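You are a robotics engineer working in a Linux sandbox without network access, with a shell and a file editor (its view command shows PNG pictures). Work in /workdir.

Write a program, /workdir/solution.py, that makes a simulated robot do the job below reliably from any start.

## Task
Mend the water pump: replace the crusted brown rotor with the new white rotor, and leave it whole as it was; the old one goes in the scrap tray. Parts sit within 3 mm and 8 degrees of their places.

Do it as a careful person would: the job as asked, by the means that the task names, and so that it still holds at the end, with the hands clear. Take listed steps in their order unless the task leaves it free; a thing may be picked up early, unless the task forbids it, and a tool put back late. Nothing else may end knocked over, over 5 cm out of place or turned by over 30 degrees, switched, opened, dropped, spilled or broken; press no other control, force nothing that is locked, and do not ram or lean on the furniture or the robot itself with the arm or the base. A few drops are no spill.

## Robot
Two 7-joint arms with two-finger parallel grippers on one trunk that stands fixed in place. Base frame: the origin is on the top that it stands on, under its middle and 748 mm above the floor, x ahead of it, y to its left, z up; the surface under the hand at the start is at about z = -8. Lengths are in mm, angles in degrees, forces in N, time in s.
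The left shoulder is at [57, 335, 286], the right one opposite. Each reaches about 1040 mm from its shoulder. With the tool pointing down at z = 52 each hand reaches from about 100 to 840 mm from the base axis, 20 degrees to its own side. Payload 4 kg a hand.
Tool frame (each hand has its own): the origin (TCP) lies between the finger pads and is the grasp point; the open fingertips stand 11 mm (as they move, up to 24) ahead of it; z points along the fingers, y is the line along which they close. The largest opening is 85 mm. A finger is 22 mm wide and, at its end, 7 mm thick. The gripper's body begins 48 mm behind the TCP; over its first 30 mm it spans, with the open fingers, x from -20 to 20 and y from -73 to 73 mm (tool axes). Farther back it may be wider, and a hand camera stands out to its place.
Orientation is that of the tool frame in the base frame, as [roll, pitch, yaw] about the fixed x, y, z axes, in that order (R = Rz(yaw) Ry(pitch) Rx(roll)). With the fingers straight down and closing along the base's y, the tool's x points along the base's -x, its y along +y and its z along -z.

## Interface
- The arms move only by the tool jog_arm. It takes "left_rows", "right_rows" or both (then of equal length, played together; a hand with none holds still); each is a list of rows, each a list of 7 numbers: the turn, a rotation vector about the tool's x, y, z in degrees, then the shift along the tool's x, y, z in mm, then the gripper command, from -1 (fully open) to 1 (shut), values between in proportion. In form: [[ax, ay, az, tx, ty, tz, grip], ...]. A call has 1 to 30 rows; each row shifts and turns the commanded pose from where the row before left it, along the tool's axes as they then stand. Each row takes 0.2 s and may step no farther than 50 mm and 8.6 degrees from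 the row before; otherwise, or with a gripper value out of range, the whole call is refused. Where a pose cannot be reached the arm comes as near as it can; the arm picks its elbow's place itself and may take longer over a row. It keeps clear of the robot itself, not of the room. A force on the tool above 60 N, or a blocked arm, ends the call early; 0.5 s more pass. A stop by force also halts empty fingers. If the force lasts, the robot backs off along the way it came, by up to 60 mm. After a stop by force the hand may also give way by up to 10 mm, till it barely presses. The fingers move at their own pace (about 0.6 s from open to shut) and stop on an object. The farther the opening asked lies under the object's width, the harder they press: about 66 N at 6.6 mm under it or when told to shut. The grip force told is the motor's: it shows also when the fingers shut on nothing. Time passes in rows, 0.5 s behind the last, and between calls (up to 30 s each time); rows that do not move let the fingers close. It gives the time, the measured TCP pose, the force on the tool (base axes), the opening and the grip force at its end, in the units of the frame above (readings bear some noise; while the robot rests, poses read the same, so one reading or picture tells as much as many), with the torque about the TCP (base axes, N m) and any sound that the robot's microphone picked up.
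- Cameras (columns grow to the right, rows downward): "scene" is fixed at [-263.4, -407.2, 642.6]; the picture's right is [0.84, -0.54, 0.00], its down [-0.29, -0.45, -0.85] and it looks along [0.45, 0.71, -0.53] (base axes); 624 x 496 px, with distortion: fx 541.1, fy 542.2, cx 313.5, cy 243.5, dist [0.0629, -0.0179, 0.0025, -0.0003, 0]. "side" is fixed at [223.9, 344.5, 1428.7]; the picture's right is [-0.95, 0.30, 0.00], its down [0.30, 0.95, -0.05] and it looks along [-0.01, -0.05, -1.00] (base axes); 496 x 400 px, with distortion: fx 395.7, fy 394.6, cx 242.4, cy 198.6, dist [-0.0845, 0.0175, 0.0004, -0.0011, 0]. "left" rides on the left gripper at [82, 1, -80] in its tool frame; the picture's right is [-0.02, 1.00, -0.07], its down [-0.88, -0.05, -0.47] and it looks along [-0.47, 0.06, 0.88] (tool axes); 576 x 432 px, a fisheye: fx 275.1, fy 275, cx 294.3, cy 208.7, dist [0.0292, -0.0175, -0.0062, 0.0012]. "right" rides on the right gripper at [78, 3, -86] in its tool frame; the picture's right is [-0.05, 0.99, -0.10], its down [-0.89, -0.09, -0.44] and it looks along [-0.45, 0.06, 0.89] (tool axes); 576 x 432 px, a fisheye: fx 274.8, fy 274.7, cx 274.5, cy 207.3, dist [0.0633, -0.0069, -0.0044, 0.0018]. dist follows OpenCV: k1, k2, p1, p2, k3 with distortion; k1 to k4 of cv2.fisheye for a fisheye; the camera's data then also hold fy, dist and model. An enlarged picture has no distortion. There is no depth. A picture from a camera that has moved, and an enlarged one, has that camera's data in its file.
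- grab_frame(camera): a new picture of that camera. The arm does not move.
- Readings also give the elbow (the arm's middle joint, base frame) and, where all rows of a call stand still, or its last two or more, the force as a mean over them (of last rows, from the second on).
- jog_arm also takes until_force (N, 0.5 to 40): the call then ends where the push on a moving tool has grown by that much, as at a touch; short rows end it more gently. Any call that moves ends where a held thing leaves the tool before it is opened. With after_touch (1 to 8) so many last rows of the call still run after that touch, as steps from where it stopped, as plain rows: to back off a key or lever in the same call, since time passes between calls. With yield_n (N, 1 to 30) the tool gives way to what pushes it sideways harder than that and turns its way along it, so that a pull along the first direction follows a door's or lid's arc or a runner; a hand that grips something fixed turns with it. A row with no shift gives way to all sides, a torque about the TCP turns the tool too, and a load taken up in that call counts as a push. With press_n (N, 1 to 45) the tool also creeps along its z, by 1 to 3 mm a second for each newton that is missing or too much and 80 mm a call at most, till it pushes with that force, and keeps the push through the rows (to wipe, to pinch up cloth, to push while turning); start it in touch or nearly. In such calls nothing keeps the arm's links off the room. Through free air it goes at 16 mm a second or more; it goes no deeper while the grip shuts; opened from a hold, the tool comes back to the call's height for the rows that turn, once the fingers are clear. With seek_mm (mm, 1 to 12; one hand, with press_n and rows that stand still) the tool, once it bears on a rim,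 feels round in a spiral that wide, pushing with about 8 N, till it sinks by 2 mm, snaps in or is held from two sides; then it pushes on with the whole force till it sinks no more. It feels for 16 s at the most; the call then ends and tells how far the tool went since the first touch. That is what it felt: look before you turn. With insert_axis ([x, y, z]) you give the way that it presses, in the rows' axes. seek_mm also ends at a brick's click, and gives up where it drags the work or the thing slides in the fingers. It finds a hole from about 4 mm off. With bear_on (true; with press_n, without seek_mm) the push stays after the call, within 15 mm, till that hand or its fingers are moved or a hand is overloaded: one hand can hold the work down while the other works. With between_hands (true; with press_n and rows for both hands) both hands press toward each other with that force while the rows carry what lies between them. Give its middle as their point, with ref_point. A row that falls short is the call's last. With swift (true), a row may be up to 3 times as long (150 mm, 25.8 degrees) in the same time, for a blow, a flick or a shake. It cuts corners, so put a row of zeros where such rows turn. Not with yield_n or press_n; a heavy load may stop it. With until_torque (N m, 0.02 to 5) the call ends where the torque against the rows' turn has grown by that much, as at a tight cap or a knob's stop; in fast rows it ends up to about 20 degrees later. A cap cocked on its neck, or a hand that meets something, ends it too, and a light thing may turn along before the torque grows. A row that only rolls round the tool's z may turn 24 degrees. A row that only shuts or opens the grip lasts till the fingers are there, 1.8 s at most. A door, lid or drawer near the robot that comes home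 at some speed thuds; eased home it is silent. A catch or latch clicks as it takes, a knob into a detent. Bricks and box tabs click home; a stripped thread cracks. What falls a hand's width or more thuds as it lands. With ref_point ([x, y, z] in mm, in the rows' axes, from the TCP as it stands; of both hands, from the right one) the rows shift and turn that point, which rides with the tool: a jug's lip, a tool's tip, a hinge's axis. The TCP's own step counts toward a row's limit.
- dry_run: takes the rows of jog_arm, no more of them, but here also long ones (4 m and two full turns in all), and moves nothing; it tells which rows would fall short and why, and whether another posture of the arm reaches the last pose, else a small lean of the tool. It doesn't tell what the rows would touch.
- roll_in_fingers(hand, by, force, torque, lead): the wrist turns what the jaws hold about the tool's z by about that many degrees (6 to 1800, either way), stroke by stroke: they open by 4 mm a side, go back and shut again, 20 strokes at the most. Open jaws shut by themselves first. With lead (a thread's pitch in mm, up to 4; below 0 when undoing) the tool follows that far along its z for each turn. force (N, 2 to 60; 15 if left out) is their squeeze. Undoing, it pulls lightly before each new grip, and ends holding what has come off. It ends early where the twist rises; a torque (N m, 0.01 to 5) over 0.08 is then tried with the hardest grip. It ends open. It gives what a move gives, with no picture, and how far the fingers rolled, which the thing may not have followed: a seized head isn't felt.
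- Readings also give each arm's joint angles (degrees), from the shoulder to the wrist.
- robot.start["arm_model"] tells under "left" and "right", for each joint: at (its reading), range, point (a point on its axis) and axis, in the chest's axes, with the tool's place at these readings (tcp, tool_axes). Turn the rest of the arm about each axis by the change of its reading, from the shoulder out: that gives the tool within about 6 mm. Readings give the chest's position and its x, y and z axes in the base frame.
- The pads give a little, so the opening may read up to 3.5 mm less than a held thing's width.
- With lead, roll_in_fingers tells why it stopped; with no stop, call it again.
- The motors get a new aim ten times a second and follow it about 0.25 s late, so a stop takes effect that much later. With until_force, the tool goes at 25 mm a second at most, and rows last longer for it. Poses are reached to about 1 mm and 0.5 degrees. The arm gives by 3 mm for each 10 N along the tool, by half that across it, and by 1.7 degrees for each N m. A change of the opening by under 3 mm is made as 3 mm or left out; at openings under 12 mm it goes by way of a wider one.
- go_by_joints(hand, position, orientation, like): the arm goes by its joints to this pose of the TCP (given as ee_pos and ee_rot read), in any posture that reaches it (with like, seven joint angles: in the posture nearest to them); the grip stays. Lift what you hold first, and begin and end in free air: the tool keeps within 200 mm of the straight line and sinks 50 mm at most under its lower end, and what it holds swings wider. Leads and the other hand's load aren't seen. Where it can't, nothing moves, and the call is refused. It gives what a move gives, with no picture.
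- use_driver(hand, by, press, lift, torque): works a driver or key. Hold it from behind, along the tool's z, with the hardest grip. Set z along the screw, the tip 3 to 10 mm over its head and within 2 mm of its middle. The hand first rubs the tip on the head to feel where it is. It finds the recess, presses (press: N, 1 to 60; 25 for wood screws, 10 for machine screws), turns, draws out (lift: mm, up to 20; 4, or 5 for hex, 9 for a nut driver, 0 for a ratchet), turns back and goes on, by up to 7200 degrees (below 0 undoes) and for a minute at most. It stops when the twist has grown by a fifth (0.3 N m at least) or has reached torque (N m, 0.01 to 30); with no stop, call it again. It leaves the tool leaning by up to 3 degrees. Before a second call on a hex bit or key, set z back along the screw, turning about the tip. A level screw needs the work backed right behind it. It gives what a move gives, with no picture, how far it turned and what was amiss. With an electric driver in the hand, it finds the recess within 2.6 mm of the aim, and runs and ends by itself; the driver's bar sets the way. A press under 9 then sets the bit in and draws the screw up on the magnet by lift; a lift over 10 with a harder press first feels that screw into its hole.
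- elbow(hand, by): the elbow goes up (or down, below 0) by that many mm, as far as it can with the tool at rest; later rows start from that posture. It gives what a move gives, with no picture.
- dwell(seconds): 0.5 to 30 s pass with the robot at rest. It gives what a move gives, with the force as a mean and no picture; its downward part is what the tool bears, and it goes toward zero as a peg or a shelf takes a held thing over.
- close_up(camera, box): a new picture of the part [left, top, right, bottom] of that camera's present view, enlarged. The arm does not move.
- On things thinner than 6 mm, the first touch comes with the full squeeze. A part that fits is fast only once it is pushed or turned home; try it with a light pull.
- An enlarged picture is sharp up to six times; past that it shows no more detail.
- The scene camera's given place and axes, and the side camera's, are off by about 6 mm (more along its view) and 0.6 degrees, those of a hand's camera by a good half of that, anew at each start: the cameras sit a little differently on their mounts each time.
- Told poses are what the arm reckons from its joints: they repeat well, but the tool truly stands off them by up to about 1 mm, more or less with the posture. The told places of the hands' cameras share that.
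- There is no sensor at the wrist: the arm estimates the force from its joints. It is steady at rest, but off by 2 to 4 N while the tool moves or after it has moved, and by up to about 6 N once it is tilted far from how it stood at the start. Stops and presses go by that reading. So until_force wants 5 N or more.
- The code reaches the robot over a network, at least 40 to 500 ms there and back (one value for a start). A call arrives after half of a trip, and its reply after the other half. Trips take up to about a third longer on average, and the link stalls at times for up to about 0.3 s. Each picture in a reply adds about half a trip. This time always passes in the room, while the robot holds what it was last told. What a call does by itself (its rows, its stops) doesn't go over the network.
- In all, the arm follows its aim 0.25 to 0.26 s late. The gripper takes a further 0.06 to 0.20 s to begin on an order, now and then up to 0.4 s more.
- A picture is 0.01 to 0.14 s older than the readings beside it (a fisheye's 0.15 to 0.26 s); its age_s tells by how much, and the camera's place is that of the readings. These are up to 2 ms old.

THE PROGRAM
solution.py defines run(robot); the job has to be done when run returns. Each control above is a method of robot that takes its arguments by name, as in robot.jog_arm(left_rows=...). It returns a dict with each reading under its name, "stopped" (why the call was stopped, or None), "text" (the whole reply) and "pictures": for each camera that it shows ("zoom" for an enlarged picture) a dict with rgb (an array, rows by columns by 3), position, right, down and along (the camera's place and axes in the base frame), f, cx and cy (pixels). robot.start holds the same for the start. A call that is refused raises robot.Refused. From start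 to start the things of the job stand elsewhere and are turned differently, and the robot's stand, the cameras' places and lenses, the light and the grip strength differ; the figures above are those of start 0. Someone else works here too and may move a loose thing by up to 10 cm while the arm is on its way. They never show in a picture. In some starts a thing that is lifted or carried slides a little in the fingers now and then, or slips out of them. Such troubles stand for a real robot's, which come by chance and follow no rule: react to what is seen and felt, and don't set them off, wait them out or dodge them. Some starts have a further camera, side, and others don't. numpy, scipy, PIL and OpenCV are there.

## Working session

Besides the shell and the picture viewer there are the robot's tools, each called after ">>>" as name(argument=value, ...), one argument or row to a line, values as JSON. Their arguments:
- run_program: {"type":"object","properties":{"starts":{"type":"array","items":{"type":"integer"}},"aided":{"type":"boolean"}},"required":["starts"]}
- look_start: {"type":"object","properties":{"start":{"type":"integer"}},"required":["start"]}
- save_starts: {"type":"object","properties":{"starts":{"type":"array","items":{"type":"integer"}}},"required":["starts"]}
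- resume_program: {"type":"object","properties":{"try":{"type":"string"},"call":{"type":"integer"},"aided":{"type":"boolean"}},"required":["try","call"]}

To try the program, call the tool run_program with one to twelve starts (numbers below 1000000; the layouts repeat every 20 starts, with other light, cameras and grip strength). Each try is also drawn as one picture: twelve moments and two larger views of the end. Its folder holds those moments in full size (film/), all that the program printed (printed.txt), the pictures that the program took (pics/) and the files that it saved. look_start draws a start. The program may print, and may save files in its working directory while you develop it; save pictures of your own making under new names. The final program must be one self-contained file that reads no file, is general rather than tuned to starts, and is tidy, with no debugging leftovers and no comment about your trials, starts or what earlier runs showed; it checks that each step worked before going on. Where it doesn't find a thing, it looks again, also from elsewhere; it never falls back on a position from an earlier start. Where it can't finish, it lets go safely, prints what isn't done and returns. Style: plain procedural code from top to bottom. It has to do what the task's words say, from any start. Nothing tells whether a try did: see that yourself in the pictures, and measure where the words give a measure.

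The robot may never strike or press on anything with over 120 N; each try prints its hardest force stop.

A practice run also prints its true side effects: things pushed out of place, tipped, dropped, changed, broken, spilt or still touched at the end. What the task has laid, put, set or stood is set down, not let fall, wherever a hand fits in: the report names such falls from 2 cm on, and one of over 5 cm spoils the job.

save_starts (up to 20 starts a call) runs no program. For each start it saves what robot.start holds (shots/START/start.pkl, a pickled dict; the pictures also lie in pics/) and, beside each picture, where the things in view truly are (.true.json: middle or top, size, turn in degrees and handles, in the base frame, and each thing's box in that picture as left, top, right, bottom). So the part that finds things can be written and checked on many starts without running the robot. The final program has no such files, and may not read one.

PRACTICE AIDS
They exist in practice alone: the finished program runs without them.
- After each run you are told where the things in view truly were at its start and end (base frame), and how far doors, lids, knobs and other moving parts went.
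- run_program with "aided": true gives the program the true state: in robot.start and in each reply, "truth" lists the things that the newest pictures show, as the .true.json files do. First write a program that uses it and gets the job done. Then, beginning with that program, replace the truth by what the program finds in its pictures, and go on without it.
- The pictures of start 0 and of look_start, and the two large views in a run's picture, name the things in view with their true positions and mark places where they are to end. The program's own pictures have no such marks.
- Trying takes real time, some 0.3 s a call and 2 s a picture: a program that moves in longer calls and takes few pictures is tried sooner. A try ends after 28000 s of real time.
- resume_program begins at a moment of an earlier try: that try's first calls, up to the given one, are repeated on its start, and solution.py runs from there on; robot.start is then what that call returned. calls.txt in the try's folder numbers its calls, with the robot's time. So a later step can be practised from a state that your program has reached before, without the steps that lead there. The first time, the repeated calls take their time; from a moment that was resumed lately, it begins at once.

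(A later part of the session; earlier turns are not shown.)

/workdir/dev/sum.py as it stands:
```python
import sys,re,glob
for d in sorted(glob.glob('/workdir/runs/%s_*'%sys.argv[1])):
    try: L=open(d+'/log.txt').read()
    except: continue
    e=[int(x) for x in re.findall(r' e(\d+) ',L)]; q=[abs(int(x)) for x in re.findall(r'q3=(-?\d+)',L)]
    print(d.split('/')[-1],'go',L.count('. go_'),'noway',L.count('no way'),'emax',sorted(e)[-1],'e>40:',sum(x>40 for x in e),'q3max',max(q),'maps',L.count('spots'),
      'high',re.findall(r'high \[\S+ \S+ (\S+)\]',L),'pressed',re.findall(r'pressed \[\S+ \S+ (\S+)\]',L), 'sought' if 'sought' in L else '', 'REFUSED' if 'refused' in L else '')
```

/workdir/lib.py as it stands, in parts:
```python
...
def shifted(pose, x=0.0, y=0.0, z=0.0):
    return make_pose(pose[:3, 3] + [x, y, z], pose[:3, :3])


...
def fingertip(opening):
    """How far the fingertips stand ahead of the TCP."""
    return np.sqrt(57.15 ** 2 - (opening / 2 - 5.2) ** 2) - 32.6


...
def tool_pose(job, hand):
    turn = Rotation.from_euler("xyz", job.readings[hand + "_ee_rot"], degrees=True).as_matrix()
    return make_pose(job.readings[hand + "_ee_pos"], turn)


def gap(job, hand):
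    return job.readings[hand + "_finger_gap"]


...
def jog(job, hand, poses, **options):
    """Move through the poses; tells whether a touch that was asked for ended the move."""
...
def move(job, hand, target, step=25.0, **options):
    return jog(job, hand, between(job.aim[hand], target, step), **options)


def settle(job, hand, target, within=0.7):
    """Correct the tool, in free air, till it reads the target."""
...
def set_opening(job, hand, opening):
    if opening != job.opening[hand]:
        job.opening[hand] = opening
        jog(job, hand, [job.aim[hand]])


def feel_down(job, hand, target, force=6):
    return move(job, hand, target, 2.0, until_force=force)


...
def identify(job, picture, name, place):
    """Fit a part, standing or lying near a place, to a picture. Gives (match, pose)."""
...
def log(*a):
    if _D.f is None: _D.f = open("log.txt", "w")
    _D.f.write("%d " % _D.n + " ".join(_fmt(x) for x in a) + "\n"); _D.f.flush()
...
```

```bash
cd /workdir && python dev/sum.py 022; L(){ awk -v a=$2 -v b=$3 '$1>=a && $1<=b' runs/$1/log.txt | grep -v "scores\|spots\|identify.* 0\.[0-4]" | sed 's/F \[[^]]*\] //; s/; the commanded.*//' | cut -c1-${4:-170}; echo; }; L 022_start74 145 150; L 022_start74 176 225;  L 022_start134 218 228; L 022_start154 130 141;  L 022_start154 290 302
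```

```text
022_start100 go 14 noway 0 emax 139 e>40: 37 q3max 45 maps 2 high ['0.2', '1.3', '1.3'] pressed ['-0.3', '0.1', '-0.4']  
022_start108 go 8 noway 0 emax 62 e>40: 10 q3max 42 maps 1 high ['0.2', '1.0', '1.3'] pressed ['-0.5', '-4.1', '-25.1']  
022_start113 go 10 noway 0 emax 87 e>40: 29 q3max 30 maps 1 high ['-0.2', '1.4', '1.2'] pressed ['-0.5', '-0.2', '-1.0']  
022_start128 go 8 noway 0 emax 70 e>40: 19 q3max 27 maps 1 high ['-0.1', '2.3', '1.3'] pressed ['-0.4', '0.0', '-1.6']  
022_start131 go 24 noway 2 emax 361 e>40: 98 q3max 109 maps 6 high ['0.1', '1.3', '12.6'] pressed ['-0.3', '-0.1', '-0.6'] sought REFUSED
022_start134 go 20 noway 0 emax 128 e>40: 19 q3max 40 maps 6 high ['0.5', '1.3', '1.4'] pressed ['-0.2', '-0.1', '-0.6']  
022_start154 go 24 noway 1 emax 131 e>40: 21 q3max 45 maps 14 high ['-0.1', '1.5', '1.2'] pressed ['-0.6', '-0.1', '-0.4']  
022_start74 go 20 noway 8 emax 367 e>40: 59 q3max 132 maps 4 high ['-0.1', '1.4', '1.5'] pressed ['-0.2', '-0.1', '-0.5']  REFUSED
145   . jog r t276 1 <247.1 79.6 52.3 y60 t179.8> g24.8 q3=0 q7=-5 e4 
146   . jog r t279 7 <246.8 79.0 68.3 y60 t179.8> g24.8 q3=0 q7=-5 e5 
147   . jog r t281 5 <246.9 79.5 101.6 y60 t179.8> g24.8 q3=0 q7=-5 e6 
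149   . jog r t284 20 <322.2 -235.8 161.5 y6 t179.8> g12.8 q3=19 q7=-8 e13 stopped in row 12 (right hand): the held thing left the tool
149 MISHAP the old rotor left the fingers
149 STEP scrap old rotor
150   . jog r t287 7 <322.2 -236.1 216.8 y6 t179.9> g12.8 q3=18 q7=-12 e0 

176   . jog l t341 1 <348.3 -160.0 25.8 y-162 t150.4> g27.6 q3=-27 q7=116 e88 
177   . jog l t344 7 <348.4 -160.1 42.5 y-162 t150.5> g27.6 q3=-27 q7=115 e88 
178   . jog l t346 5 <348.9 -159.9 75.0 y-162 t150.1> g27.6 q3=-28 q7=114 e86 
180   . jog l t354 30 <276.0 40.6 174.9 y-13 t142.8> g27.6 q3=16 q7=-14 e38 
181   . jog l t357 10 <259.9 84.8 106.9 y20 t128.1> g27.6 q3=18 q7=-9 e60 stopped in row 10 (left hand): the arm was blocked (hand on something outside)
182   . jog l t358 2 <259.8 84.9 176.7 y20 t128.2> g27.6 q3=19 q7=-15 e53 
182 MISHAP stopped in row 10 (left hand): the arm was blocked (hand on something outside)
182 STEP scrap old rotor
183   . jog l t360 6 <260.3 84.8 219.7 y20 t128.1> g27.6 q3=19 q7=-19 e48 
183 no way left <-49.9 -148.7 72.7 y160 t128.1>
183 no way left <-89.2 -147.0 72.7 y120 t128.1>
183 no way left <-95.9 -154.7 72.7 y160 t128.1>
183 no way left <-96.0 -164.8 72.7 y-160 t128.1>
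184   .dry left hand would fall short: row 22, 23, 24, 25, 26, 27, 28, 29 (row 22: the arm would meet the robot's body; short by 30.0 mm and 8.0 degrees; another posture 
184 no way left <-50.9 -153.7 72.7 y-180 t128.1>
186   . jog l t369 21 <-68.0 -155.7 73.0 y20 t128.1> g27.6 q3=0 q7=-23 e4 
187 fit35 sight old rotor 0.77 <-82.5 -160.5 29.2 y-148 t0.1> d [-0.4 -0.0 0.0]
187 fit36 tipped old rotor 0.78 <-82.9 -160.6 29.2 y-148 t1.2> d [-0.9 -0.1 0.0]
188   . jog l t372 1 <-67.8 -155.7 68.5 y20 t128.1> g27.6 q3=0 q7=-22 e5 
189   . jog l t374 5 <-67.2 -156.1 45.6 y20 t128.1> g27.6 q3=-0 q7=-19 e7 
190   . jog l t376 7 <-67.4 -156.0 38.2 y20 t128.1> g27.6 q3=-0 q7=-18 e8 UF
191   . jog l t377 1 <-67.4 -156.0 38.1 y20 t128.1> g43.2 q3=-0 q7=-18 e8 
192   . jog l t379 4 <-66.9 -155.1 93.2 y20 t128.1> g43.2 q3=-0 q7=-26 e7 
193   .dry left hand would fall short: row 25 (row 25: the arm would meet the robot's body; short by 16.0 mm and 3.0 degrees; no clear posture reaches the last pose from 
193 no way left <9.6 44.4 220.0 y-74 t180.0>
195   . jog l t387 26 <60.7 41.2 219.5 y-63 t179.8> g43.2 q3=-6 q7=-26 e8 
197   . jog r t391 10 <355.3 -381.8 303.8 y-10 t179.8> g12.8 q3=-10 q7=0 e5 
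198 tray [355.4 -381.7 12.9 41.7 58.4]
200   . jog l t396 15 <-81.3 -159.8 107.9 y-88 t179.5> g43.2 q3=-8 q7=-23 e28 
201 fit37 sight old rotor 0.90 <-82.8 -161.4 -6.1 y-146 t0.0> d [-0.8 -1.4 0.0]
202   . jog l t399 2 <-83.0 -161.3 107.2 y-87 t179.9> g43.2 q3=-7 q7=-24 e27 
203   . jog l t402 12 <-83.2 -160.9 51.9 y-87 t179.9> g43.2 q3=-8 q7=-26 e32 
204   . jog l t403 1 <-83.2 -160.9 51.8 y-87 t179.9> g43.2 q3=-8 q7=-26 e32 
205 fit38 sight old rotor 0.09 <-87.3 -165.5 -6.1 y-135 t0.0> d [-4.5 -4.1 0.0]
205 fit39 tipped old rotor 0.07 <-82.6 -163.2 -10.3 y-146 t5.2> d [0.2 -1.8 -4.2]
206   . jog l t406 2 <-81.9 -161.2 53.0 y-86 t179.6> g43.2 q3=-9 q7=-26 e33 
207   . jog l t407 2 <-83.2 -161.9 51.7 y-87 t179.9> g43.2 q3=-10 q7=-28 e36 
208   . jog l t408 2 <-83.3 -161.8 53.0 y-87 t179.9> g43.2 q3=-10 q7=-28 e36 
209   . jog l t410 2 <-82.2 -161.3 52.5 y-86 t179.9> g43.2 q3=-9 q7=-28 e36 
210   . jog l t412 1 <-82.2 -161.2 52.3 y-86 t179.9> g13.2 q3=-9 q7=-28 e36 
211   . jog l t413 1 <-82.2 -161.2 52.3 y-86 t179.9> g43.2 q3=-9 q7=-28 e36 
211 MISHAP the fingers missed the old rotor
211 STEP scrap old rotor
212   . jog l t416 7 <-82.5 -161.4 107.3 y-86 t179.9> g43.2 q3=-10 q7=-27 e36 
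212 go_by_joints refused
213   .dry left hand would fall short: row 24 (row 24: the arm would meet the robot's body; short by 17.0 mm and 0.0 degrees; no clear posture reaches the last pose from 
213 no way left <9.6 44.4 220.0 y-73 t180.0>
213 go_by_joints refused
215   . jog l t422 15 <60.5 40.0 220.1 y-63 t179.8> g43.2 q3=-10 q7=-28 e10 
217   . jog r t424 4 <355.5 -381.4 303.6 y-10 t179.7> g12.8 q3=-11 q7=0 e6 
218 tray [355.9 -381.4 12.8 42.1 58.3]
220   . jog l t430 15 <-84.1 -161.5 108.5 y-86 t179.9> g43.2 q3=-11 q7=-27 e37 
221 fit40 sight old rotor 0.11 <-75.5 -157.7 -6.1 y-167 t0.0> d [7.3 3.7 0.0]
221 fit41 tipped old rotor 0.10 <-81.1 -166.3 6.4 y-148 t4.7> d [1.7 -4.9 12.5]
221 MISHAP the old rotor isn't where it was
221 STEP scrap old rotor
222   . jog l t434 7 <-83.7 -161.1 163.7 y-86 t179.8> g43.2 q3=-12 q7=-26 e37 
223   . go_ l t436 0 <-83.7 -161.2 163.2 y-86 t179.9> g43.2 q3=-1 q7=-20 e10 
225   . jog l t439 10 <-142.0 -161.0 303.4 y-106 t179.9> g43.2 q3=-18 q7=-13 e43 

218   . jog r t333 4 <277.3 -38.5 107.6 y60 t179.8> g43.6 q3=-31 q7=-16 e85 
219   . go_ r t336 0 <278.3 -38.7 107.5 y60 t179.7> g43.6 q3=-1 q7=6 e9 
221   . jog r t340 17 <392.4 -389.8 220.0 y-26 t179.7> g43.6 q3=32 q7=-8 e30 
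222   . jog r t340 2 <395.1 -389.7 219.8 y-26 t179.7> g43.6 q3=32 q7=-8 e32 
223   . go_ l t342 0 <289.9 329.9 220.2 y-3 t179.9> g43.6 q3=5 q7=2 e8 
225   . jog l t345 17 <282.5 108.1 222.1 y-38 t179.6> g43.6 q3=-21 q7=-11 e24 stopped in row 9 (left hand): the arm was blocked (upper arm on something outside)
226   . jog l t346 2 <281.0 109.3 221.1 y-38 t179.9> g43.6 q3=-21 q7=-11 e24 stopped in row 2 (left hand): the arm was blocked (upper arm on something outside)
226 MISHAP stopped in row 9 (left hand): the arm was blocked (upper arm on something outside)
226 STEP close_pump
227   . go_ l t348 0 <281.2 109.4 220.8 y-38 t179.9> g43.6 q3=-2 q7=-7 e7 

130   . jog l t262 6 <306.2 344.7 303.4 y-23 t179.9> g85.1 q3=1 q7=27 e6 
136   . jog l t272 23 <303.4 343.2 348.2 y-23 t179.5> g85.1 q3=1 q7=27 e7 stopped in row 3 (left hand): the arm was blocked (forearm on something outside)
137   . jog l t272 2 <306.7 344.0 304.3 y-23 t179.8> g85.1 q3=1 q7=27 e6 
137 MISHAP stopped in row 3 (left hand): the arm was blocked (forearm on something outside)
137 STEP open_pump
139   . jog l t277 18 <267.5 56.3 302.3 y-50 t179.6> g85.1 q3=-31 q7=-8 e30 stopped in row 11 (left hand): the arm was blocked (upper arm on something outside)
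140   . jog l t278 3 <266.4 57.4 301.5 y-50 t179.6> g85.1 q3=-31 q7=-7 e30 stopped in row 2 (left hand): the arm was blocked (upper arm on something outside)
140 MISHAP stopped in row 11 (left hand): the arm was blocked (upper arm on something outside)
140 STEP open_pump
141   . go_ l t280 0 <266.4 57.3 301.7 y-50 t179.5> g85.1 q3=-3 q7=-3 e8 

290   . jog r t511 4 <339.7 -76.0 107.6 y40 t179.6> g42.8 q3=-26 q7=-22 e73 
291   . go_ r t513 0 <340.5 -76.3 107.9 y40 t179.6> g42.8 q3=-1 q7=-3 e8 
293   . jog r t517 17 <379.2 -446.8 219.5 y-42 t180.0> g42.8 q3=28 q7=-15 e27 
294   . go_ l t519 0 <290.2 330.3 219.9 y-4 t179.9> g42.8 q3=4 q7=4 e8 
296   . jog l t522 18 <313.4 144.6 226.0 y-39 t179.1> g42.8 q3=-16 q7=-1 e18 stopped in row 8 (left hand): the arm was blocked (upper arm on something outside)
297   . jog l t523 3 <302.8 228.6 220.0 y-23 t179.9> g42.8 q3=-9 q7=1 e5 
297 MISHAP stopped in row 8 (left hand): the arm was blocked (upper arm on something outside)
297 STEP close_pump
299   . jog l t526 23 <322.3 76.2 382.1 y-52 t179.8> g42.8 q3=-21 q7=4 e22 stopped in row 11 (left hand): the arm was blocked
300   . jog l t526 2 <320.2 77.4 378.4 y-51 t179.7> g42.8 q3=-21 q7=4 e22 stopped in row 2 (left hand): the arm was blocked (upper arm on something outside)
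300 MISHAP stopped in row 11 (left hand): the arm was blocked
300 STEP close_pump
301   . go_ l t528 0 <320.0 77.3 378.4 y-51 t179.7> g42.8 q3=-2 q7=7 e7 
```

```bash
cd /workdir && cat > L <<'E'
#!/bin/bash
awk -v a=$2 -v b=$3 '$1>=a && $1<=b' /workdir/runs/$1/log.txt | grep -v "scores\|spots\|identify.* 0\.[0-4][0-9] <" | sed 's/F \[[^]]*\] //; s/; the commanded.*//' | cut -c1-${4:-170}; echo
E
chmod +x L; ./L 022_start131 70 80; ./L 022_start131 225 372 150 | grep -v "tipped\|go_"
```

```text
70   . jog l t114 7 <250.0 -278.5 110.1 y-73 t179.9> g51.3 q3=-3 q7=-1 e13 
71   . jog l t116 6 <250.7 -278.1 169.8 y-73 t179.9> g51.3 q3=-3 q7=-1 e12  heard: pop
73   . jog l t120 10 <160.5 -139.0 96.6 y-80 t179.7> g40.5 q3=-5 q7=-0 e20 stopped in row 9 (left hand): the held thing left the tool
73 MISHAP the strainer left the fingers
73 STEP open_pump
74   . jog l t122 7 <161.2 -138.3 151.8 y-80 t179.7> g40.5 q3=-5 q7=-0 e20 
75   . go_ l t124 0 <160.4 -139.2 151.4 y-80 t179.7> g40.5 q3=-2 q7=2 e10 
77   . jog l t126 8 <160.6 -138.3 308.5 y-78 t179.9> g40.5 q3=-2 q7=-1 e10 
79 fit13 identify strainer 0.81 <116.4 -92.4 45.2 y180 t180.0> d [-1.7 -1.3 47.4] TRUE [117.0 -92.0 22.0] -170.00 180

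225   . jog l t378 13 <117.9 -94.5 76.1 y-33 t159.0> g24.4 q3=-1 q7=-31 e9 
226   . jog l t380 1 <117.8 -94.5 75.8 y-33 t159.1> g70.8 q3=-1 q7=-31 e9 
227 fit39 sight strainer 0.56 <116.7 -92.2 45.2 y180 t180.0> d [0.3 0.3 0.0] TRUE [117.0 -92.0 22.0] -170.00 180
227 MISHAP the strainer isn't where it was
227 STEP close_pump
228   . jog l t383 7 <118.7 -94.6 131.1 y-33 t159.1> g70.8 q3=-1 q7=-33 e8 
230   . jog l t388 17 <116.5 -92.7 308.5 y-82 t179.7> g70.8 q3=-11 q7=-3 e24 
232 fit41 identify strainer 0.79 <116.3 -92.9 45.3 y180 t180.0> d [-4.0 -0.9 47.6] TRUE [117.0 -92.0 22.0] -170.00 180
235   . jog l t398 21 <120.8 -96.2 75.6 y-33 t141.1> g70.8 q3=5 q7=-22 e10 
236 fit42 sight strainer 0.47 <117.3 -92.3 45.3 y180 t180.0> d [1.0 0.7 0.0] TRUE [117.0 -92.0 22.0] -170.00 180
237   . jog l t400 2 <120.9 -95.1 76.7 y-34 t143.1> g70.8 q3=5 q7=-21 e9 
238   . jog l t403 12 <120.3 -94.2 22.0 y-34 t143.0> g70.8 q3=5 q7=-19 e12 
239   . jog l t404 1 <120.5 -94.3 22.3 y-34 t143.1> g70.8 q3=5 q7=-19 e12 
240 fit44 sight strainer 0.83 <116.3 -91.6 45.0 y-180 t177.6> d [-0.1 0.2 0.0] TRUE [117.0 -92.0 22.0] -170.00 180
241   . jog l t406 2 <121.1 -95.0 21.0 y-33 t143.5> g70.8 q3=6 q7=-19 e13 
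242   . jog l t407 1 <121.3 -95.2 22.0 y-33 t143.5> g51.3 q3=6 q7=-19 e13 
243   . jog l t409 7 <121.0 -95.1 36.9 y-33 t143.6> g51.3 q3=6 q7=-20 e12 
244   . jog l t411 6 <120.9 -95.3 81.3 y-33 t143.6> g51.3 q3=5 q7=-22 e11 
246   . jog l t421 19 <-4.7 -140.0 63.7 y0 t128.5> g50.4 q3=-46 q7=-164 e174 
247 fit46 sight strainer 0.50 <-27.0 -141.8 58.3 y-89 t89.8> d [0.9 -1.8 0.0] TRUE [-4.0 -140.0 58.0] -96.00 96
248   . jog l t423 1 <-5.1 -140.2 59.0 y0 t121.4> g50.4 q3=-46 q7=-165 e175 
249   . jog l t425 5 <-4.7 -139.9 35.2 y0 t121.4> g50.4 q3=-45 q7=-166 e173 
250   . jog l t427 7 <-4.7 -140.1 28.4 y0 t121.5> g50.4 q3=-43 q7=-166 e167 UF
251   . jog l t428 1 <-4.7 -140.2 28.3 y0 t121.5> g70.8 q3=-43 q7=-166 e166 
252   . jog l t430 4 <-5.0 -140.3 83.5 y-0 t121.6> g70.8 q3=-49 q7=-164 e181 
254   . jog l t434 16 <7.5 -140.5 84.5 y0 t135.1> g70.8 q3=-87 q7=-116 e360 
255 fit48 sight strainer 0.90 <-27.6 -140.1 23.8 y-90 t90.0> d [0.4 -0.1 0.0] TRUE [-3.0 -140.0 24.0] -90.00 90
256   . jog l t438 12 <7.8 -140.5 29.0 y0 t135.2> g70.8 q3=-82 q7=-114 e357 
257   . jog l t439 1 <7.7 -140.4 29.3 y0 t135.2> g70.8 q3=-82 q7=-114 e357 
258 fit49 sight strainer 0.70 <-25.8 -144.2 23.8 y-84 t90.0> d [1.8 -4.2 0.0] TRUE [-3.0 -140.0 24.0] -90.00 90
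259   . jog l t441 2 <7.7 -139.3 29.3 y1 t135.2> g70.8 q3=-82 q7=-114 e358 
260   . jog l t442 1 <7.9 -139.2 29.4 y1 t135.2> g51.5 q3=-82 q7=-115 e358 
261   . jog l t444 7 <8.2 -139.7 45.3 y1 t135.2> g51.5 q3=-84 q7=-116 e360 
262   . jog l t446 6 <8.1 -139.6 88.8 y1 t135.2> g51.5 q3=-87 q7=-117 e361 
263   . jog l t448 3 <8.3 -139.6 159.7 y1 t135.4> g51.5 q3=-92 q7=-120 e357 
266   . jog l t460 30 <52.1 -130.6 160.4 y-153 t148.0> g51.3 q3=-69 q7=52 e237 
267   . jog l t463 9 <58.7 -128.9 68.5 y-180 t135.1> g51.3 q3=-72 q7=83 e295 
268 fit51 sight strainer 0.76 <54.3 -129.6 33.0 y147 t0.1> d [1.0 -1.5 0.0] TRUE [53.0 -129.0 58.0] 135.00 5
269   . jog l t465 1 <58.4 -127.6 63.3 y180 t140.9> g51.3 q3=-70 q7=80 e285 
270   . jog l t466 5 <58.6 -127.8 40.0 y-180 t140.7> g51.3 q3=-68 q7=80 e284 
271   . jog l t469 7 <58.2 -128.4 33.0 y-180 t140.8> g51.3 q3=-68 q7=81 e284 UF
272   . jog l t470 1 <58.6 -127.5 33.0 y-180 t140.8> g69.9 q3=-68 q7=81 e285 
273   . jog l t471 4 <58.5 -127.6 88.1 y-180 t140.8> g69.9 q3=-71 q7=79 e283 
274   . jog l t473 3 <58.4 -128.0 161.1 y180 t140.9> g69.9 q3=-76 q7=78 e279 
277   . jog l t482 21 <53.8 -127.7 89.7 y-93 t179.7> g69.9 q3=16 q7=15 e41 
278 fit53 sight strainer 0.94 <54.2 -127.2 -2.2 y147 t0.0> d [0.2 0.8 0.0] TRUE [54.0 -127.0 22.0] 135.00 0
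279   . jog l t485 12 <53.7 -126.2 34.0 y-93 t179.7> g69.9 q3=14 q7=16 e38 
280   . jog l t486 1 <53.6 -126.5 34.5 y-93 t179.8> g69.9 q3=14 q7=16 e38 
281 fit54 sight strainer 0.86 <54.2 -127.1 -2.2 y147 t0.0> d [-0.0 0.1 0.0] TRUE [54.0 -127.0 22.0] 135.00 0
282   . jog l t488 2 <54.6 -127.3 35.8 y-93 t179.7> g69.9 q3=14 q7=16 e40 
283   . jog l t490 1 <54.6 -127.3 35.6 y-93 t179.7> g51.3 q3=14 q7=16 e40 
284   . jog l t492 7 <54.6 -127.1 51.7 y-93 t179.7> g51.3 q3=15 q7=15 e40 
285   . jog l t494 6 <54.2 -126.9 95.6 y-93 t179.7> g51.3 q3=16 q7=13 e39 
287   . jog l t497 22 <148.9 -199.8 169.6 y-27 t179.6> g40.0 q3=34 q7=-36 e85 stopped in row 12 (left hand): the held thing left the tool
287 MISHAP the strainer left the fingers
287 STEP close_pump
288   . jog l t499 7 <149.6 -199.7 220.7 y-27 t179.6> g40.0 q3=35 q7=-38 e78 
291   . jog l t506 12 <149.2 -199.9 307.8 y-81 t180.0> g40.0 q3=-12 q7=-4 e30 
293 fit56 identify strainer 0.77 <94.4 -240.5 46.2 y180 t180.0> d [3.6 -3.2 48.4] TRUE [95.0 -240.0 22.0] 117.00 180
296   . jog l t518 30 <97.4 -236.6 111.3 y68 t147.2> g40.0 q3=-1 q7=-81 e8 
297   . jog l t519 2 <97.3 -236.7 78.1 y68 t147.2> g40.0 q3=-12 q7=-71 e45 
298   . jog l t520 1 <96.8 -237.1 78.3 y68 t147.2> g69.9 q3=-12 q7=-71 e45 
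299 fit57 sight strainer 0.64 <94.6 -240.6 46.2 y180 t180.0> d [0.2 -0.1 0.0] TRUE [95.0 -240.0 22.0] 117.00 180
300   . jog l t524 12 <97.1 -236.6 23.4 y68 t147.2> g69.9 q3=-9 q7=-36 e39 
301   . jog l t525 1 <97.3 -236.7 23.9 y68 t147.2> g69.9 q3=-9 q7=-36 e38 
302 fit59 sight strainer 0.62 <95.6 -238.8 46.2 y180 t180.0> d [1.0 1.8 0.0] TRUE [95.0 -240.0 22.0] 117.00 180
303   . jog l t527 2 <96.6 -236.2 21.7 y67 t148.2> g69.9 q3=-11 q7=-38 e45 
304   . jog l t528 1 <96.5 -236.0 21.5 y67 t148.2> g51.3 q3=-10 q7=-38 e45 
305   . jog l t530 7 <96.5 -235.9 38.3 y67 t148.2> g51.3 q3=-18 q7=-46 e70 
306   . jog l t532 6 <95.9 -234.9 81.9 y67 t148.5> g51.3 q3=-6 q7=-77 e27 
308   . jog l t541 30 <194.9 -177.0 81.7 y-105 t154.2> g50.8 q3=-31 q7=23 e107 
309   . jog l t546 18 <146.9 -141.7 60.6 y159 t123.1> g50.8 q3=-72 q7=113 e201 
310   . jog l t547 2 <152.1 -146.2 64.5 y160 t123.6> g50.8 q3=-72 q7=112 e196 
311   . jog l t548 2 <150.4 -143.4 63.0 y160 t123.5> g50.8 q3=-72 q7=112 e199 
312 fit61 sight strainer 0.40 <172.4 -152.1 59.0 y-110 t90.1> d [-0.6 -0.6 0.0] TRUE [150.0 -143.0 59.0] -114.00 95
313   . jog l t550 1 <155.0 -144.4 62.7 y160 t119.5> g50.8 q3=-72 q7=114 e183 
314   . jog l t552 5 <154.6 -145.4 40.5 y160 t119.7> g50.8 q3=-72 q7=116 e178 
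315   . jog l t554 7 <153.1 -145.0 27.7 y160 t119.6> g50.8 q3=-71 q7=116 e177 
315 MISHAP the strainer found no footing
315 STEP close_pump
316   . jog l t556 7 <151.7 -143.0 76.8 y160 t118.6> g50.8 q3=-74 q7=112 e188 
317   . jog l t559 4 <151.8 -143.3 159.6 y160 t118.7> g40.0 q3=-76 q7=107 e189 stopped in row 4 (left hand): the held thing left the tool
317 MISHAP the strainer left the fingers
317 STEP close_pump
318   . jog l t561 7 <151.7 -143.7 214.3 y160 t118.6> g40.0 q3=-77 q7=104 e183 
319   . jog l t563 1 <151.8 -143.7 214.1 y160 t118.6> g40.0 q3=-77 q7=104 e183 
322   . jog l t572 24 <152.3 -143.4 307.2 y-79 t180.0> g40.0 q3=2 q7=1 e1 
324 fit63 identify strainer 0.75 <52.0 -102.4 46.1 y180 t180.0> d [-3.7 0.4 48.3]
326   . jog l t580 20 <56.6 -105.4 76.7 y-33 t141.2> g40.0 q3=7 q7=-25 e16 
327   . jog l t582 1 <56.4 -105.3 76.5 y-33 t141.3> g69.9 q3=7 q7=-25 e15 
328 fit64 sight strainer 0.63 <52.2 -101.3 46.1 y180 t180.0> d [0.2 1.1 0.0]
329   . jog l t584 2 <56.5 -104.3 77.3 y-33 t140.8> g69.9 q3=6 q7=-25 e15 
330   . jog l t587 12 <56.1 -104.5 21.2 y-33 t140.7> g69.9 q3=7 q7=-22 e17 
331   . jog l t588 1 <56.1 -104.6 21.7 y-33 t140.8> g69.9 q3=7 q7=-22 e18 
332 fit66 sight strainer 0.60 <53.1 -102.0 46.1 y180 t180.0> d [0.9 -0.7 0.0]
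333   . jog l t590 2 <55.6 -103.7 22.3 y-33 t139.2> g69.9 q3=6 q7=-22 e17 
334   . jog l t591 2 <56.8 -103.0 21.0 y-33 t138.6> g69.9 q3=6 q7=-22 e16 
335   . jog l t592 2 <55.6 -103.6 22.2 y-33 t139.2> g69.9 q3=6 q7=-22 e17 
336   . jog l t593 1 <55.7 -103.7 22.3 y-33 t139.2> g51.5 q3=6 q7=-22 e17 
337   . jog l t596 7 <55.8 -103.6 37.9 y-33 t139.2> g51.5 q3=6 q7=-22 e16 
338   . jog l t598 6 <56.1 -103.3 82.2 y-33 t139.3> g51.5 q3=6 q7=-24 e14 
340   . jog l t606 30 <160.6 -135.9 81.9 y-175 t131.8> g51.5 q3=-54 q7=108 e202 
341   . jog l t608 3 <164.5 -136.7 62.9 y180 t128.7> g51.5 q3=-54 q7=112 e197 
342 fit68 sight strainer 0.71 <187.4 -136.5 58.4 y91 t89.9> d [-0.7 0.5 0.0] TRUE [164.0 -137.0 59.0] 92.00 88
343   . jog l t610 1 <164.9 -136.8 57.6 y179 t128.7> g51.5 q3=-54 q7=113 e196 
344   . jog l t611 5 <164.8 -137.8 34.6 y179 t128.7> g51.5 q3=-53 q7=114 e196 
345   . jog l t614 7 <164.1 -138.0 28.4 y179 t128.9> g51.5 q3=-53 q7=114 e195 UF
346   . jog l t615 1 <165.3 -137.3 28.5 y179 t129.0> g70.4 q3=-53 q7=114 e195 
347   . jog l t616 4 <165.0 -137.1 83.3 y179 t129.1> g70.4 q3=-55 q7=111 e196 
348   . jog l t618 4 <164.3 -137.6 160.1 y179 t129.1> g70.4 q3=-58 q7=107 e192 
351   . jog l t626 18 <153.0 -138.3 84.0 y180 t134.8> g70.4 q3=-8 q7=34 e34 
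352 fit70 sight strainer 0.89 <187.5 -136.6 23.8 y90 t90.0> d [-0.5 1.4 0.0] TRUE [164.0 -137.0 24.0] 90.00 90
353   . jog l t628 2 <151.9 -136.1 84.4 y-180 t134.8> g70.4 q3=-8 q7=34 e35 
354   . jog l t631 12 <152.2 -136.9 29.5 y-180 t134.8> g70.4 q3=-9 q7=27 e40 
355   . jog l t632 1 <152.2 -136.8 29.8 y-180 t134.8> g70.4 q3=-9 q7=27 e40 
356 fit72 sight strainer 0.81 <187.8 -139.8 23.8 y86 t90.0> d [0.2 -3.2 0.0] TRUE [164.0 -137.0 24.0] 90.00 90
357   . jog l t634 2 <153.3 -136.8 29.6 y-179 t136.5> g70.4 q3=-9 q7=27 e41 
358   . jog l t635 2 <153.1 -136.5 28.4 y-180 t136.4> g70.4 q3=-9 q7=28 e41 
359   . jog l t636 1 <153.0 -136.4 28.5 y-180 t136.4> g51.3 q3=-9 q7=28 e41 
360   . jog l t638 7 <152.7 -137.1 45.2 y-180 t136.4> g51.3 q3=-10 q7=30 e44 
361   . jog l t640 6 <152.5 -136.5 89.5 y-180 t136.4> g51.3 q3=-11 q7=34 e45 
363   . jog l t646 20 <166.6 -134.1 67.9 y-140 t135.0> g51.3 q3=-56 q7=84 e241 
364 fit74 sight strainer 0.99 <163.0 -137.8 32.5 y-172 t0.2> d [-0.2 -0.0 0.0] TRUE [163.0 -137.0 57.0] 168.00 1
365   . jog l t648 1 <166.9 -134.2 62.9 y-140 t135.0> g51.3 q3=-56 q7=84 e240 
366   . jog l t650 5 <166.9 -134.0 39.4 y-140 t135.0> g51.3 q3=-54 q7=85 e241 
367   . jog l t652 7 <167.3 -134.6 33.3 y-140 t135.0> g51.3 q3=-54 q7=86 e242 UF
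368   . jog l t653 1 <167.4 -134.4 33.2 y-140 t134.9> g70.4 q3=-54 q7=86 e242 
369   . jog l t654 4 <167.3 -133.7 87.9 y-140 t135.0> g70.4 q3=-58 q7=83 e241 
370   . jog l t656 3 <168.0 -133.4 159.9 y-140 t135.1> g70.4 q3=-64 q7=79 e235 
```

```bash
cd /workdir && awk '$1>=50 && $1<=95' runs/022_start154/log.txt | grep -v "scores\|go_" | sed 's/F \[[^]]*\] //' | cut -c1-125; ./L 022_start108 194 199; ./L 022_start108 221 226; grep -n "pressed" runs/01[5-8]*/log.txt | awk '{gsub(/\]/,"",$NF); if ($NF<-1.5) print}'
```

```text
50 fit8 identify new rotor 0.39 <268.0 -169.7 2.2 y-30 t78.8> d [-40.5 -29.9 8.4]
52 fit9 identify new rotor 0.33 <271.8 -258.1 3.2 y106 t81.6> d [6.0 2.4 9.5]
53 fit10 identify new rotor 0.24 <426.7 -205.1 3.1 y127 t81.2> d [25.4 -33.1 9.3]
54 fit11 identify new rotor 0.26 <468.3 -254.6 3.5 y-146 t82.5> d [19.8 -37.3 9.8]
55 fit12 identify new rotor 0.38 <436.7 6.9 -6.2 y1 t0.0> d [21.6 13.8 -0.0]
56 fit13 identify new rotor 0.43 <69.4 94.6 3.0 y-83 t81.1> d [-5.7 -2.5 9.3]
57 fit14 identify new rotor 0.83 <30.3 139.9 -5.8 y-16 t0.0> d [4.3 3.4 0.4]
59   . jog l t94 12 <251.5 139.9 302.0 y-99 t179.9> g85.1 q3=-0 q7=55 e5 
60 spots [448.1 -86.4 6.2] [396.0 -13.1 7.0] [419.2 50.5 8.1] [532.9 -103.7 8.8] [345.9 44.7 9.5] [112.7 44.7 9.6]
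61 fit15 identify new rotor 0.42 <446.7 -76.7 2.1 y-58 t78.9> d [-1.4 9.7 8.3]
62 fit16 identify new rotor 0.41 <374.2 -21.0 2.0 y80 t77.9> d [-21.8 -7.9 8.2]
63 fit17 identify new rotor 0.39 <406.2 82.1 1.8 y-128 t78.3> d [-13.0 31.6 8.1]
64 fit18 identify new rotor 0.32 <585.6 -305.4 3.6 y2 t82.3> d [-8.3 6.2 9.9]
65 fit19 identify new rotor 0.26 <645.3 -295.6 3.4 y-110 t82.1> d [2.3 4.2 9.6]
67 fit20 identify new rotor 0.43 <122.5 91.7 4.9 y-108 t85.6> d [10.0 20.8 11.1]
68 fit21 identify new rotor 0.41 <432.9 46.8 3.7 y-179 t82.6> d [30.3 -28.0 9.9]
69 fit22 identify new rotor 0.35 <279.9 182.3 4.4 y-53 t84.4> d [-26.0 -13.0 10.7]
70 fit23 identify new rotor 0.85 <27.5 140.6 -6.3 y-16 t0.0> d [2.0 -7.3 -0.0]
72   . jog l t116 8 <119.7 48.8 302.4 y-100 t179.8> g85.1 q3=-20 q7=22 e1 
73 spots [551.2 4.8 1.3] [104.0 39.5 2.4] [335.3 37.6 2.6] [15.3 149.4 2.8] [464.5 83.8 4.0] [508.8 16.4 5.6]
74 fit24 identify new rotor 0.47 <584.0 4.4 1.8 y-105 t78.3> d [32.8 -0.4 8.1]
75 fit25 identify new rotor 0.44 <61.8 58.9 7.7 y-110 t92.2> d [-42.2 19.4 13.9]
76 fit26 identify new rotor 0.40 <318.2 60.7 2.8 y-31 t80.4> d [-17.2 23.2 9.0]
77 fit27 identify new rotor 0.15 <412.4 209.7 3.5 y134 t82.1> d [27.6 -19.1 9.7]
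78 fit28 identify new rotor 0.36 <249.6 263.3 2.9 y149 t80.7> d [12.9 6.9 9.1]
79 fit29 identify new rotor 0.35 <244.4 290.5 1.8 y-133 t78.0> d [9.6 -11.3 8.0]
80 fit30 identify new rotor 0.14 <394.7 288.6 3.2 y15 t81.5> d [-4.0 4.6 9.4]
82   . jog r t135 8 <263.1 -463.8 303.1 y-30 t179.8> g85.1 q3=2 q7=4 e6 
83 spots [372.6 -162.4 13.2] [411.2 -187.5 14.2] [440.1 -220.3 14.8] [496.0 -280.1 15.3] [536.5 -303.2 16.8] [440.1 49.7 18.1
84 fit31 identify new rotor 0.16 <402.5 -155.8 3.2 y-156 t81.5> d [29.9 6.7 9.5]
84 fit32 identify new rotor 0.18 <398.8 -160.1 3.0 y92 t80.9> d [26.2 2.4 9.2]
84 fit33 identify new rotor 0.19 <395.1 -163.9 3.1 y138 t81.0> d [22.5 -1.5 9.4]
85 fit34 identify new rotor 0.22 <375.9 -160.4 3.3 y-1 t81.9> d [-35.3 27.1 9.6]
85 fit35 identify new rotor 0.20 <386.3 -179.4 2.7 y18 t80.1> d [-24.9 8.1 8.9]
85 fit36 identify new rotor 0.20 <421.3 -175.9 2.5 y-53 t79.6> d [10.1 11.6 8.7]
86 fit37 identify new rotor 0.19 <463.3 -218.9 3.0 y157 t80.9> d [23.2 1.5 9.2]
86 fit38 identify new rotor 0.22 <480.0 -236.3 2.9 y95 t80.6> d [39.9 -16.0 9.1]
86 fit39 identify new rotor 0.20 <479.7 -244.4 3.1 y67 t81.2> d [39.6 -24.1 9.4]
88   . jog l t159 9 <101.5 -143.9 303.2 y-101 t179.9> g85.1 q3=-18 q7=9 e41 
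89 spots [-91.4 -289.4 0.1] [481.1 -266.3 9.4] [506.2 -112.0 10.2] [519.7 -287.5 13.1] [373.2 -158.3 15.3] [537.1 -171.8 15.4
90 fit40 identify new rotor 0.26 <-87.3 -295.2 2.4 y165 t79.3> d [4.1 -5.8 8.7]
91 fit41 identify new rotor 0.22 <465.5 -270.2 3.0 y-100 t80.9> d [-15.6 -3.9 9.3]
92 fit42 identify new rotor 0.38 <516.5 -68.4 3.4 y-115 t81.8> d [10.3 43.6 9.7]
95   . jog l t172 13 <111.4 45.2 220.3 y-90 t179.8> g85.1 q3=-5 q7=10 e8 
195   . jog r t335 4 <212.7 262.5 148.3 y71 t179.6> g24.4 q3=3 q7=-2 e1 
196   . jog r t337 8 <213.0 262.9 139.9 y71 t179.7> g24.4 q3=2 q7=-2 e1 UF
196 top [0.7 0.3 1.2]
197   . jog r t341 10 <213.1 264.3 134.6 y71 t179.8> g44.5 q3=2 q7=-3 e0  heard: snap
197 pressed [0.8 1.7 -4.1]
198   . jog r t342 8 <212.5 264.2 136.2 y71 t179.8> g29.6 q3=2 q7=-3 e1 stopped in row 2 (right hand): the held thing left the tool
199   . jog r t344 8 <212.1 261.6 187.4 y71 t179.8> g23.9 q3=2 q7=-3 e1 
199 STEP close_pump

222   . jog r t384 4 <212.7 262.4 153.9 y91 t179.6> g23.7 q3=-3 q7=14 e15 
223   . jog r t386 8 <212.7 262.4 144.9 y91 t179.8> g23.7 q3=-4 q7=14 e14 UF
223 top [0.4 -0.2 1.2]
224   . jog r t390 10 <213.2 262.3 118.6 y91 t180.0> g81.6 q3=-4 q7=14 e16  heard: snap
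224 pressed [0.9 -0.3 -25.1]
225   . jog r t393 11 <211.5 262.1 194.4 y91 t180.0> g24.4 q3=-4 q7=14 e16 
225 STEP scrap old rotor
226   . go_ r t395 0 <211.6 261.9 194.1 y91 t179.9> g24.4 q3=-2 q7=15 e11 

runs/015_start1/log.txt:175:187 pressed [-0.1 1.1 -0.3
runs/015_start2/log.txt:185:196 pressed [-0.0 0.4 -0.3
runs/015_start2/log.txt:245:252 pressed [-0.9 0.6 -0.5
runs/015_start4/log.txt:232:146 pressed [0.2 0.2 -0.4
runs/015_start4/log.txt:265:178 pressed [0.5 -0.6 -0.1
runs/015_start4/log.txt:294:203 pressed [-0.2 -0.0 -0.8
runs/015_start5/log.txt:119:127 pressed [0.1 1.3 -0.8
runs/015_start5/log.txt:147:153 pressed [1.1 1.1 -0.1
runs/015_start5/log.txt:177:179 pressed [-0.5 -0.5 -0.5
runs/015_start8/log.txt:199:200 pressed [0.6 1.8 -0.1
runs/015_start8/log.txt:231:228 pressed [-0.7 0.2 -0.2
runs/015_start8/log.txt:261:255 pressed [-0.1 0.9 -0.4
runs/016_start60/log.txt:227:227 pressed [-0.0 1.3 -0.5
runs/016_start60/log.txt:284:279 pressed [0.8 0.2 -0.6
runs/016_start66/log.txt:157:175 pressed [0.9 2.0 -0.7
runs/016_start66/log.txt:213:227 pressed [0.3 -0.7 -0.4
runs/016_start70/log.txt:180:194 pressed [-0.3 2.0 -0.8
runs/016_start70/log.txt:210:221 pressed [-0.6 0.9 -0.1
runs/016_start70/log.txt:239:246 pressed [-0.1 0.5 -0.7
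runs/016_start71/log.txt:194:207 pressed [0.4 -1.3 -0.4
runs/016_start71/log.txt:252:259 pressed [-0.0 0.3 -0.5
runs/016_start72/log.txt:153:167 pressed [-0.2 1.7 -0.2
runs/016_start72/log.txt:209:218 pressed [-0.3 0.1 -0.5
runs/016_start73/log.txt:157:163 pressed [0.1 0.6 -0.3
runs/016_start73/log.txt:183:187 pressed [-0.6 0.2 -0.2
runs/016_start73/log.txt:213:213 pressed [-0.5 1.0 -1.0
runs/016_start75/log.txt:168:182 pressed [0.4 1.8 -0.9
runs/016_start75/log.txt:232:238 pressed [-0.1 -0.5 -0.6
runs/016_start77/log.txt:153:170 pressed [0.6 0.9 -0.3
runs/016_start77/log.txt:178:194 pressed [0.2 1.2 -0.2
runs/016_start77/log.txt:208:221 pressed [-0.1 2.8 -1.2
runs/017_start67/log.txt:161:176 pressed [0.6 0.3 -0.4
runs/017_start67/log.txt:189:202 pressed [-0.4 0.5 -0.1
runs/017_start67/log.txt:222:231 pressed [-0.9 -0.2 -0.5
runs/017_start73/log.txt:151:160 pressed [0.3 0.3 -0.5
runs/017_start73/log.txt:177:185 pressed [-0.4 1.1 -0.2
runs/017_start73/log.txt:209:214 pressed [-1.7 0.1 -1.0
runs/017_start76/log.txt:165:183 pressed [-0.2 -0.3 -0.6
runs/017_start76/log.txt:191:207 pressed [-0.1 1.4 -0.2
runs/017_start78/log.txt:127:144 pressed [0.1 1.3 -0.5
runs/017_start78/log.txt:154:169 pressed [1.1 1.9 -0.1
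runs/017_start78/log.txt:185:196 pressed [-0.2 0.4 -0.6
runs/017_start79/log.txt:152:168 pressed [0.7 0.4 -0.3
runs/017_start79/log.txt:207:218 pressed [0.2 0.4 -0.3
runs/017_start80/log.txt:181:190 pressed [0.7 1.0 -0.2
runs/017_start80/log.txt:208:215 pressed [0.2 1.1 -0.2
runs/017_start80/log.txt:239:242 pressed [0.2 2.3 -1.2
runs/017_start83/log.txt:121:131 pressed [0.6 0.7 -0.4
runs/017_start83/log.txt:148:155 pressed [0.2 1.2 -0.2
runs/017_start83/log.txt:176:180 pressed [-0.0 0.4 -0.7
runs/018_start108/log.txt:637:422 pressed [1.1 0.6 -0.8
runs/018_start108/log.txt:664:447 pressed [1.0 0.5 -0.7
runs/018_start108/log.txt:705:482 pressed [1.7 2.4 -1.0
runs/018_start109/log.txt:160:176 pressed [-0.5 -0.9 -0.8
runs/018_start109/log.txt:185:199 pressed [-0.9 -1.5 -0.2
runs/018_start109/log.txt:216:228 pressed [-1.4 -0.3 -0.8
runs/018_start111/log.txt:195:210 pressed [0.4 -0.9 -0.5
runs/018_start111/log.txt:225:237 pressed [-0.9 -3.4 -0.2
runs/018_start111/log.txt:254:263 pressed [0.2 -0.1 -0.5
runs/018_start114/log.txt:215:214 pressed [-0.4 -1.4 -0.6
runs/018_start114/log.txt:268:262 pressed [-0.7 0.5 -0.5
runs/018_start69/log.txt:226:245 pressed [0.9 -0.8 -0.3
runs/018_start69/log.txt:307:316 pressed [0.1 0.1 -0.5
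runs/018_start91/log.txt:169:182 pressed [0.1 -2.7 -0.6
runs/018_start91/log.txt:200:210 pressed [0.2 -0.2 -0.1
runs/018_start91/log.txt:229:235 pressed [-0.7 0.1 -0.7
```

```bash
cd /workdir && cp lib.py solution.py && cat >> solution.py <<'E'

def run(robot):
    job = SimpleNamespace(robot=robot, readings=dict(robot.start), heard=[], bumps=[], aim={}, opening={}, held={}, shoulder={"right": np.array([57,-335,286.])})
    hand = "right"; job.aim[hand] = tool_pose(job, hand); job.opening[hand] = 24
    start = job.aim[hand]
    for opening in (0, 16, 24, 0):
        set_opening(job, hand, opening)
        feel_down(job, hand, shifted(start, z=-16))
        a = tool_pose(job, hand)[2, 3] - fingertip(opening)
        jog(job, hand, [job.aim[hand]] * 10, press_n=45)
        print(opening, round(a, 1), tool_pose(job, hand)[:3, 3] - [0, 0, round(fingertip(opening), 1)], gap(job, hand), job.readings["right_ft_force"], job.heard)
        move(job, hand, shifted(start, z=40), 8)
        settle(job, hand, start)
E
```

```text
(no output)
```

>>> resume_program(
  try="022_start108",
  call=195,
)

```text
start 108: the program ran to its end; ended at 385 s after 26 calls; force stops 0; side effects: the hand isn't clear of pump cover; picture: runs/023_start108/film.png
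truly, at the start (base frame, mm): new white rotor middle [148.0, 251.0, 22.0], turned 31.0 degrees; filter ring middle [212.0, 263.0, 106.0], turned -82.0 degrees; chamber cover middle [212.0, 263.0, 94.0], turned -82.0 degrees; strainer middle [212.0, 263.0, 96.0], turned -82.0 degrees; pump scrap top [136.0, -65.0, 1.0], turned -122.0 degrees; pump leaflet middle [448.0, 355.0, 140.0], turned -74.0 degrees; scrap tray middle [136.0, -65.0, 11.0], turned -122.0 degrees; rotor rest middle [112.0, 583.0, 6.0], turned -42.0 degrees
truly, at the end (base frame, mm): new white rotor middle [212.0, 263.0, 72.0], turned 99.0 degrees; filter ring middle [212.0, 263.0, 106.0], turned -84.0 degrees; chamber cover middle [212.0, 263.0, 94.0], turned -84.0 degrees; strainer middle [233.0, 109.0, 22.0], turned -97.0 degrees; crusted brown rotor middle [133.0, -63.0, 25.0], turned -80.0 degrees; pump scrap top [136.0, -65.0, 1.0], turned -122.0 degrees; rotor rest middle [112.0, 583.0, 6.0], turned -42.0 degrees; pump leaflet middle [448.0, 355.0, 140.0], turned -74.0 degrees; scrap tray middle [136.0, -65.0, 11.0], turned -122.0 degrees
0 115.8 [212.9 263.5 114.3] 0.0 [-3.7, -15.9, 45.1] ['snap']
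16 114.6 [213.  262.7 114.4] 17.9 [-3.4, -18.6, 45.6] ['snap']
24 115.0 [213.9 262.3 114.7] 21.6 [-4.3, -19.2, 45.9] ['snap']
0 114.5 [212.9 262.5 114.2] 0.0 [-2.6, -17.9, 45.2] ['snap']
```

>>> resume_program(
  try="022_start108",
  call=222,
)

```text
start 108: the program ran to its end; ended at 427 s after 22 calls; force stops 0; side effects: the hand isn't clear of pump strainer; picture: runs/024_start108/film.png
truly, at the start (base frame, mm): new white rotor middle [148.0, 251.0, 22.0], turned 31.0 degrees; filter ring middle [212.0, 263.0, 106.0], turned -82.0 degrees; chamber cover middle [212.0, 263.0, 94.0], turned -82.0 degrees; strainer middle [212.0, 263.0, 96.0], turned -82.0 degrees; pump scrap top [136.0, -65.0, 1.0], turned -122.0 degrees; pump leaflet middle [448.0, 355.0, 140.0], turned -74.0 degrees; scrap tray middle [136.0, -65.0, 11.0], turned -122.0 degrees; rotor rest middle [112.0, 583.0, 6.0], turned -42.0 degrees
truly, at the end (base frame, mm): filter ring middle [211.0, 263.0, 106.0], turned -83.0 degrees; chamber cover middle [212.0, 263.0, 94.0], turned -85.0 degrees; strainer middle [212.0, 263.0, 96.0], turned -79.0 degrees; crusted brown rotor middle [133.0, -63.0, 25.0], turned -80.0 degrees; pump scrap top [136.0, -65.0, 1.0], turned -122.0 degrees; rotor rest middle [112.0, 583.0, 6.0], turned -42.0 degrees; pump leaflet middle [448.0, 355.0, 140.0], turned -74.0 degrees; scrap tray middle [136.0, -65.0, 11.0], turned -122.0 degrees
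0 120.7 [212.7 262.  118.9] 0.0 [-3.7, -18.1, 46.0] ['snap']
16 119.5 [213.2 262.5 118.9] 18.5 [-3.3, -15.7, 45.0] ['snap']
24 119.6 [213.1 262.4 102.9] 69.2 [-2.1, -5.6, 19.7] ['snap']
0 119.5 [212.9 262.1 118.8] 0.0 [-5.3, -17.8, 44.8] ['snap']
```

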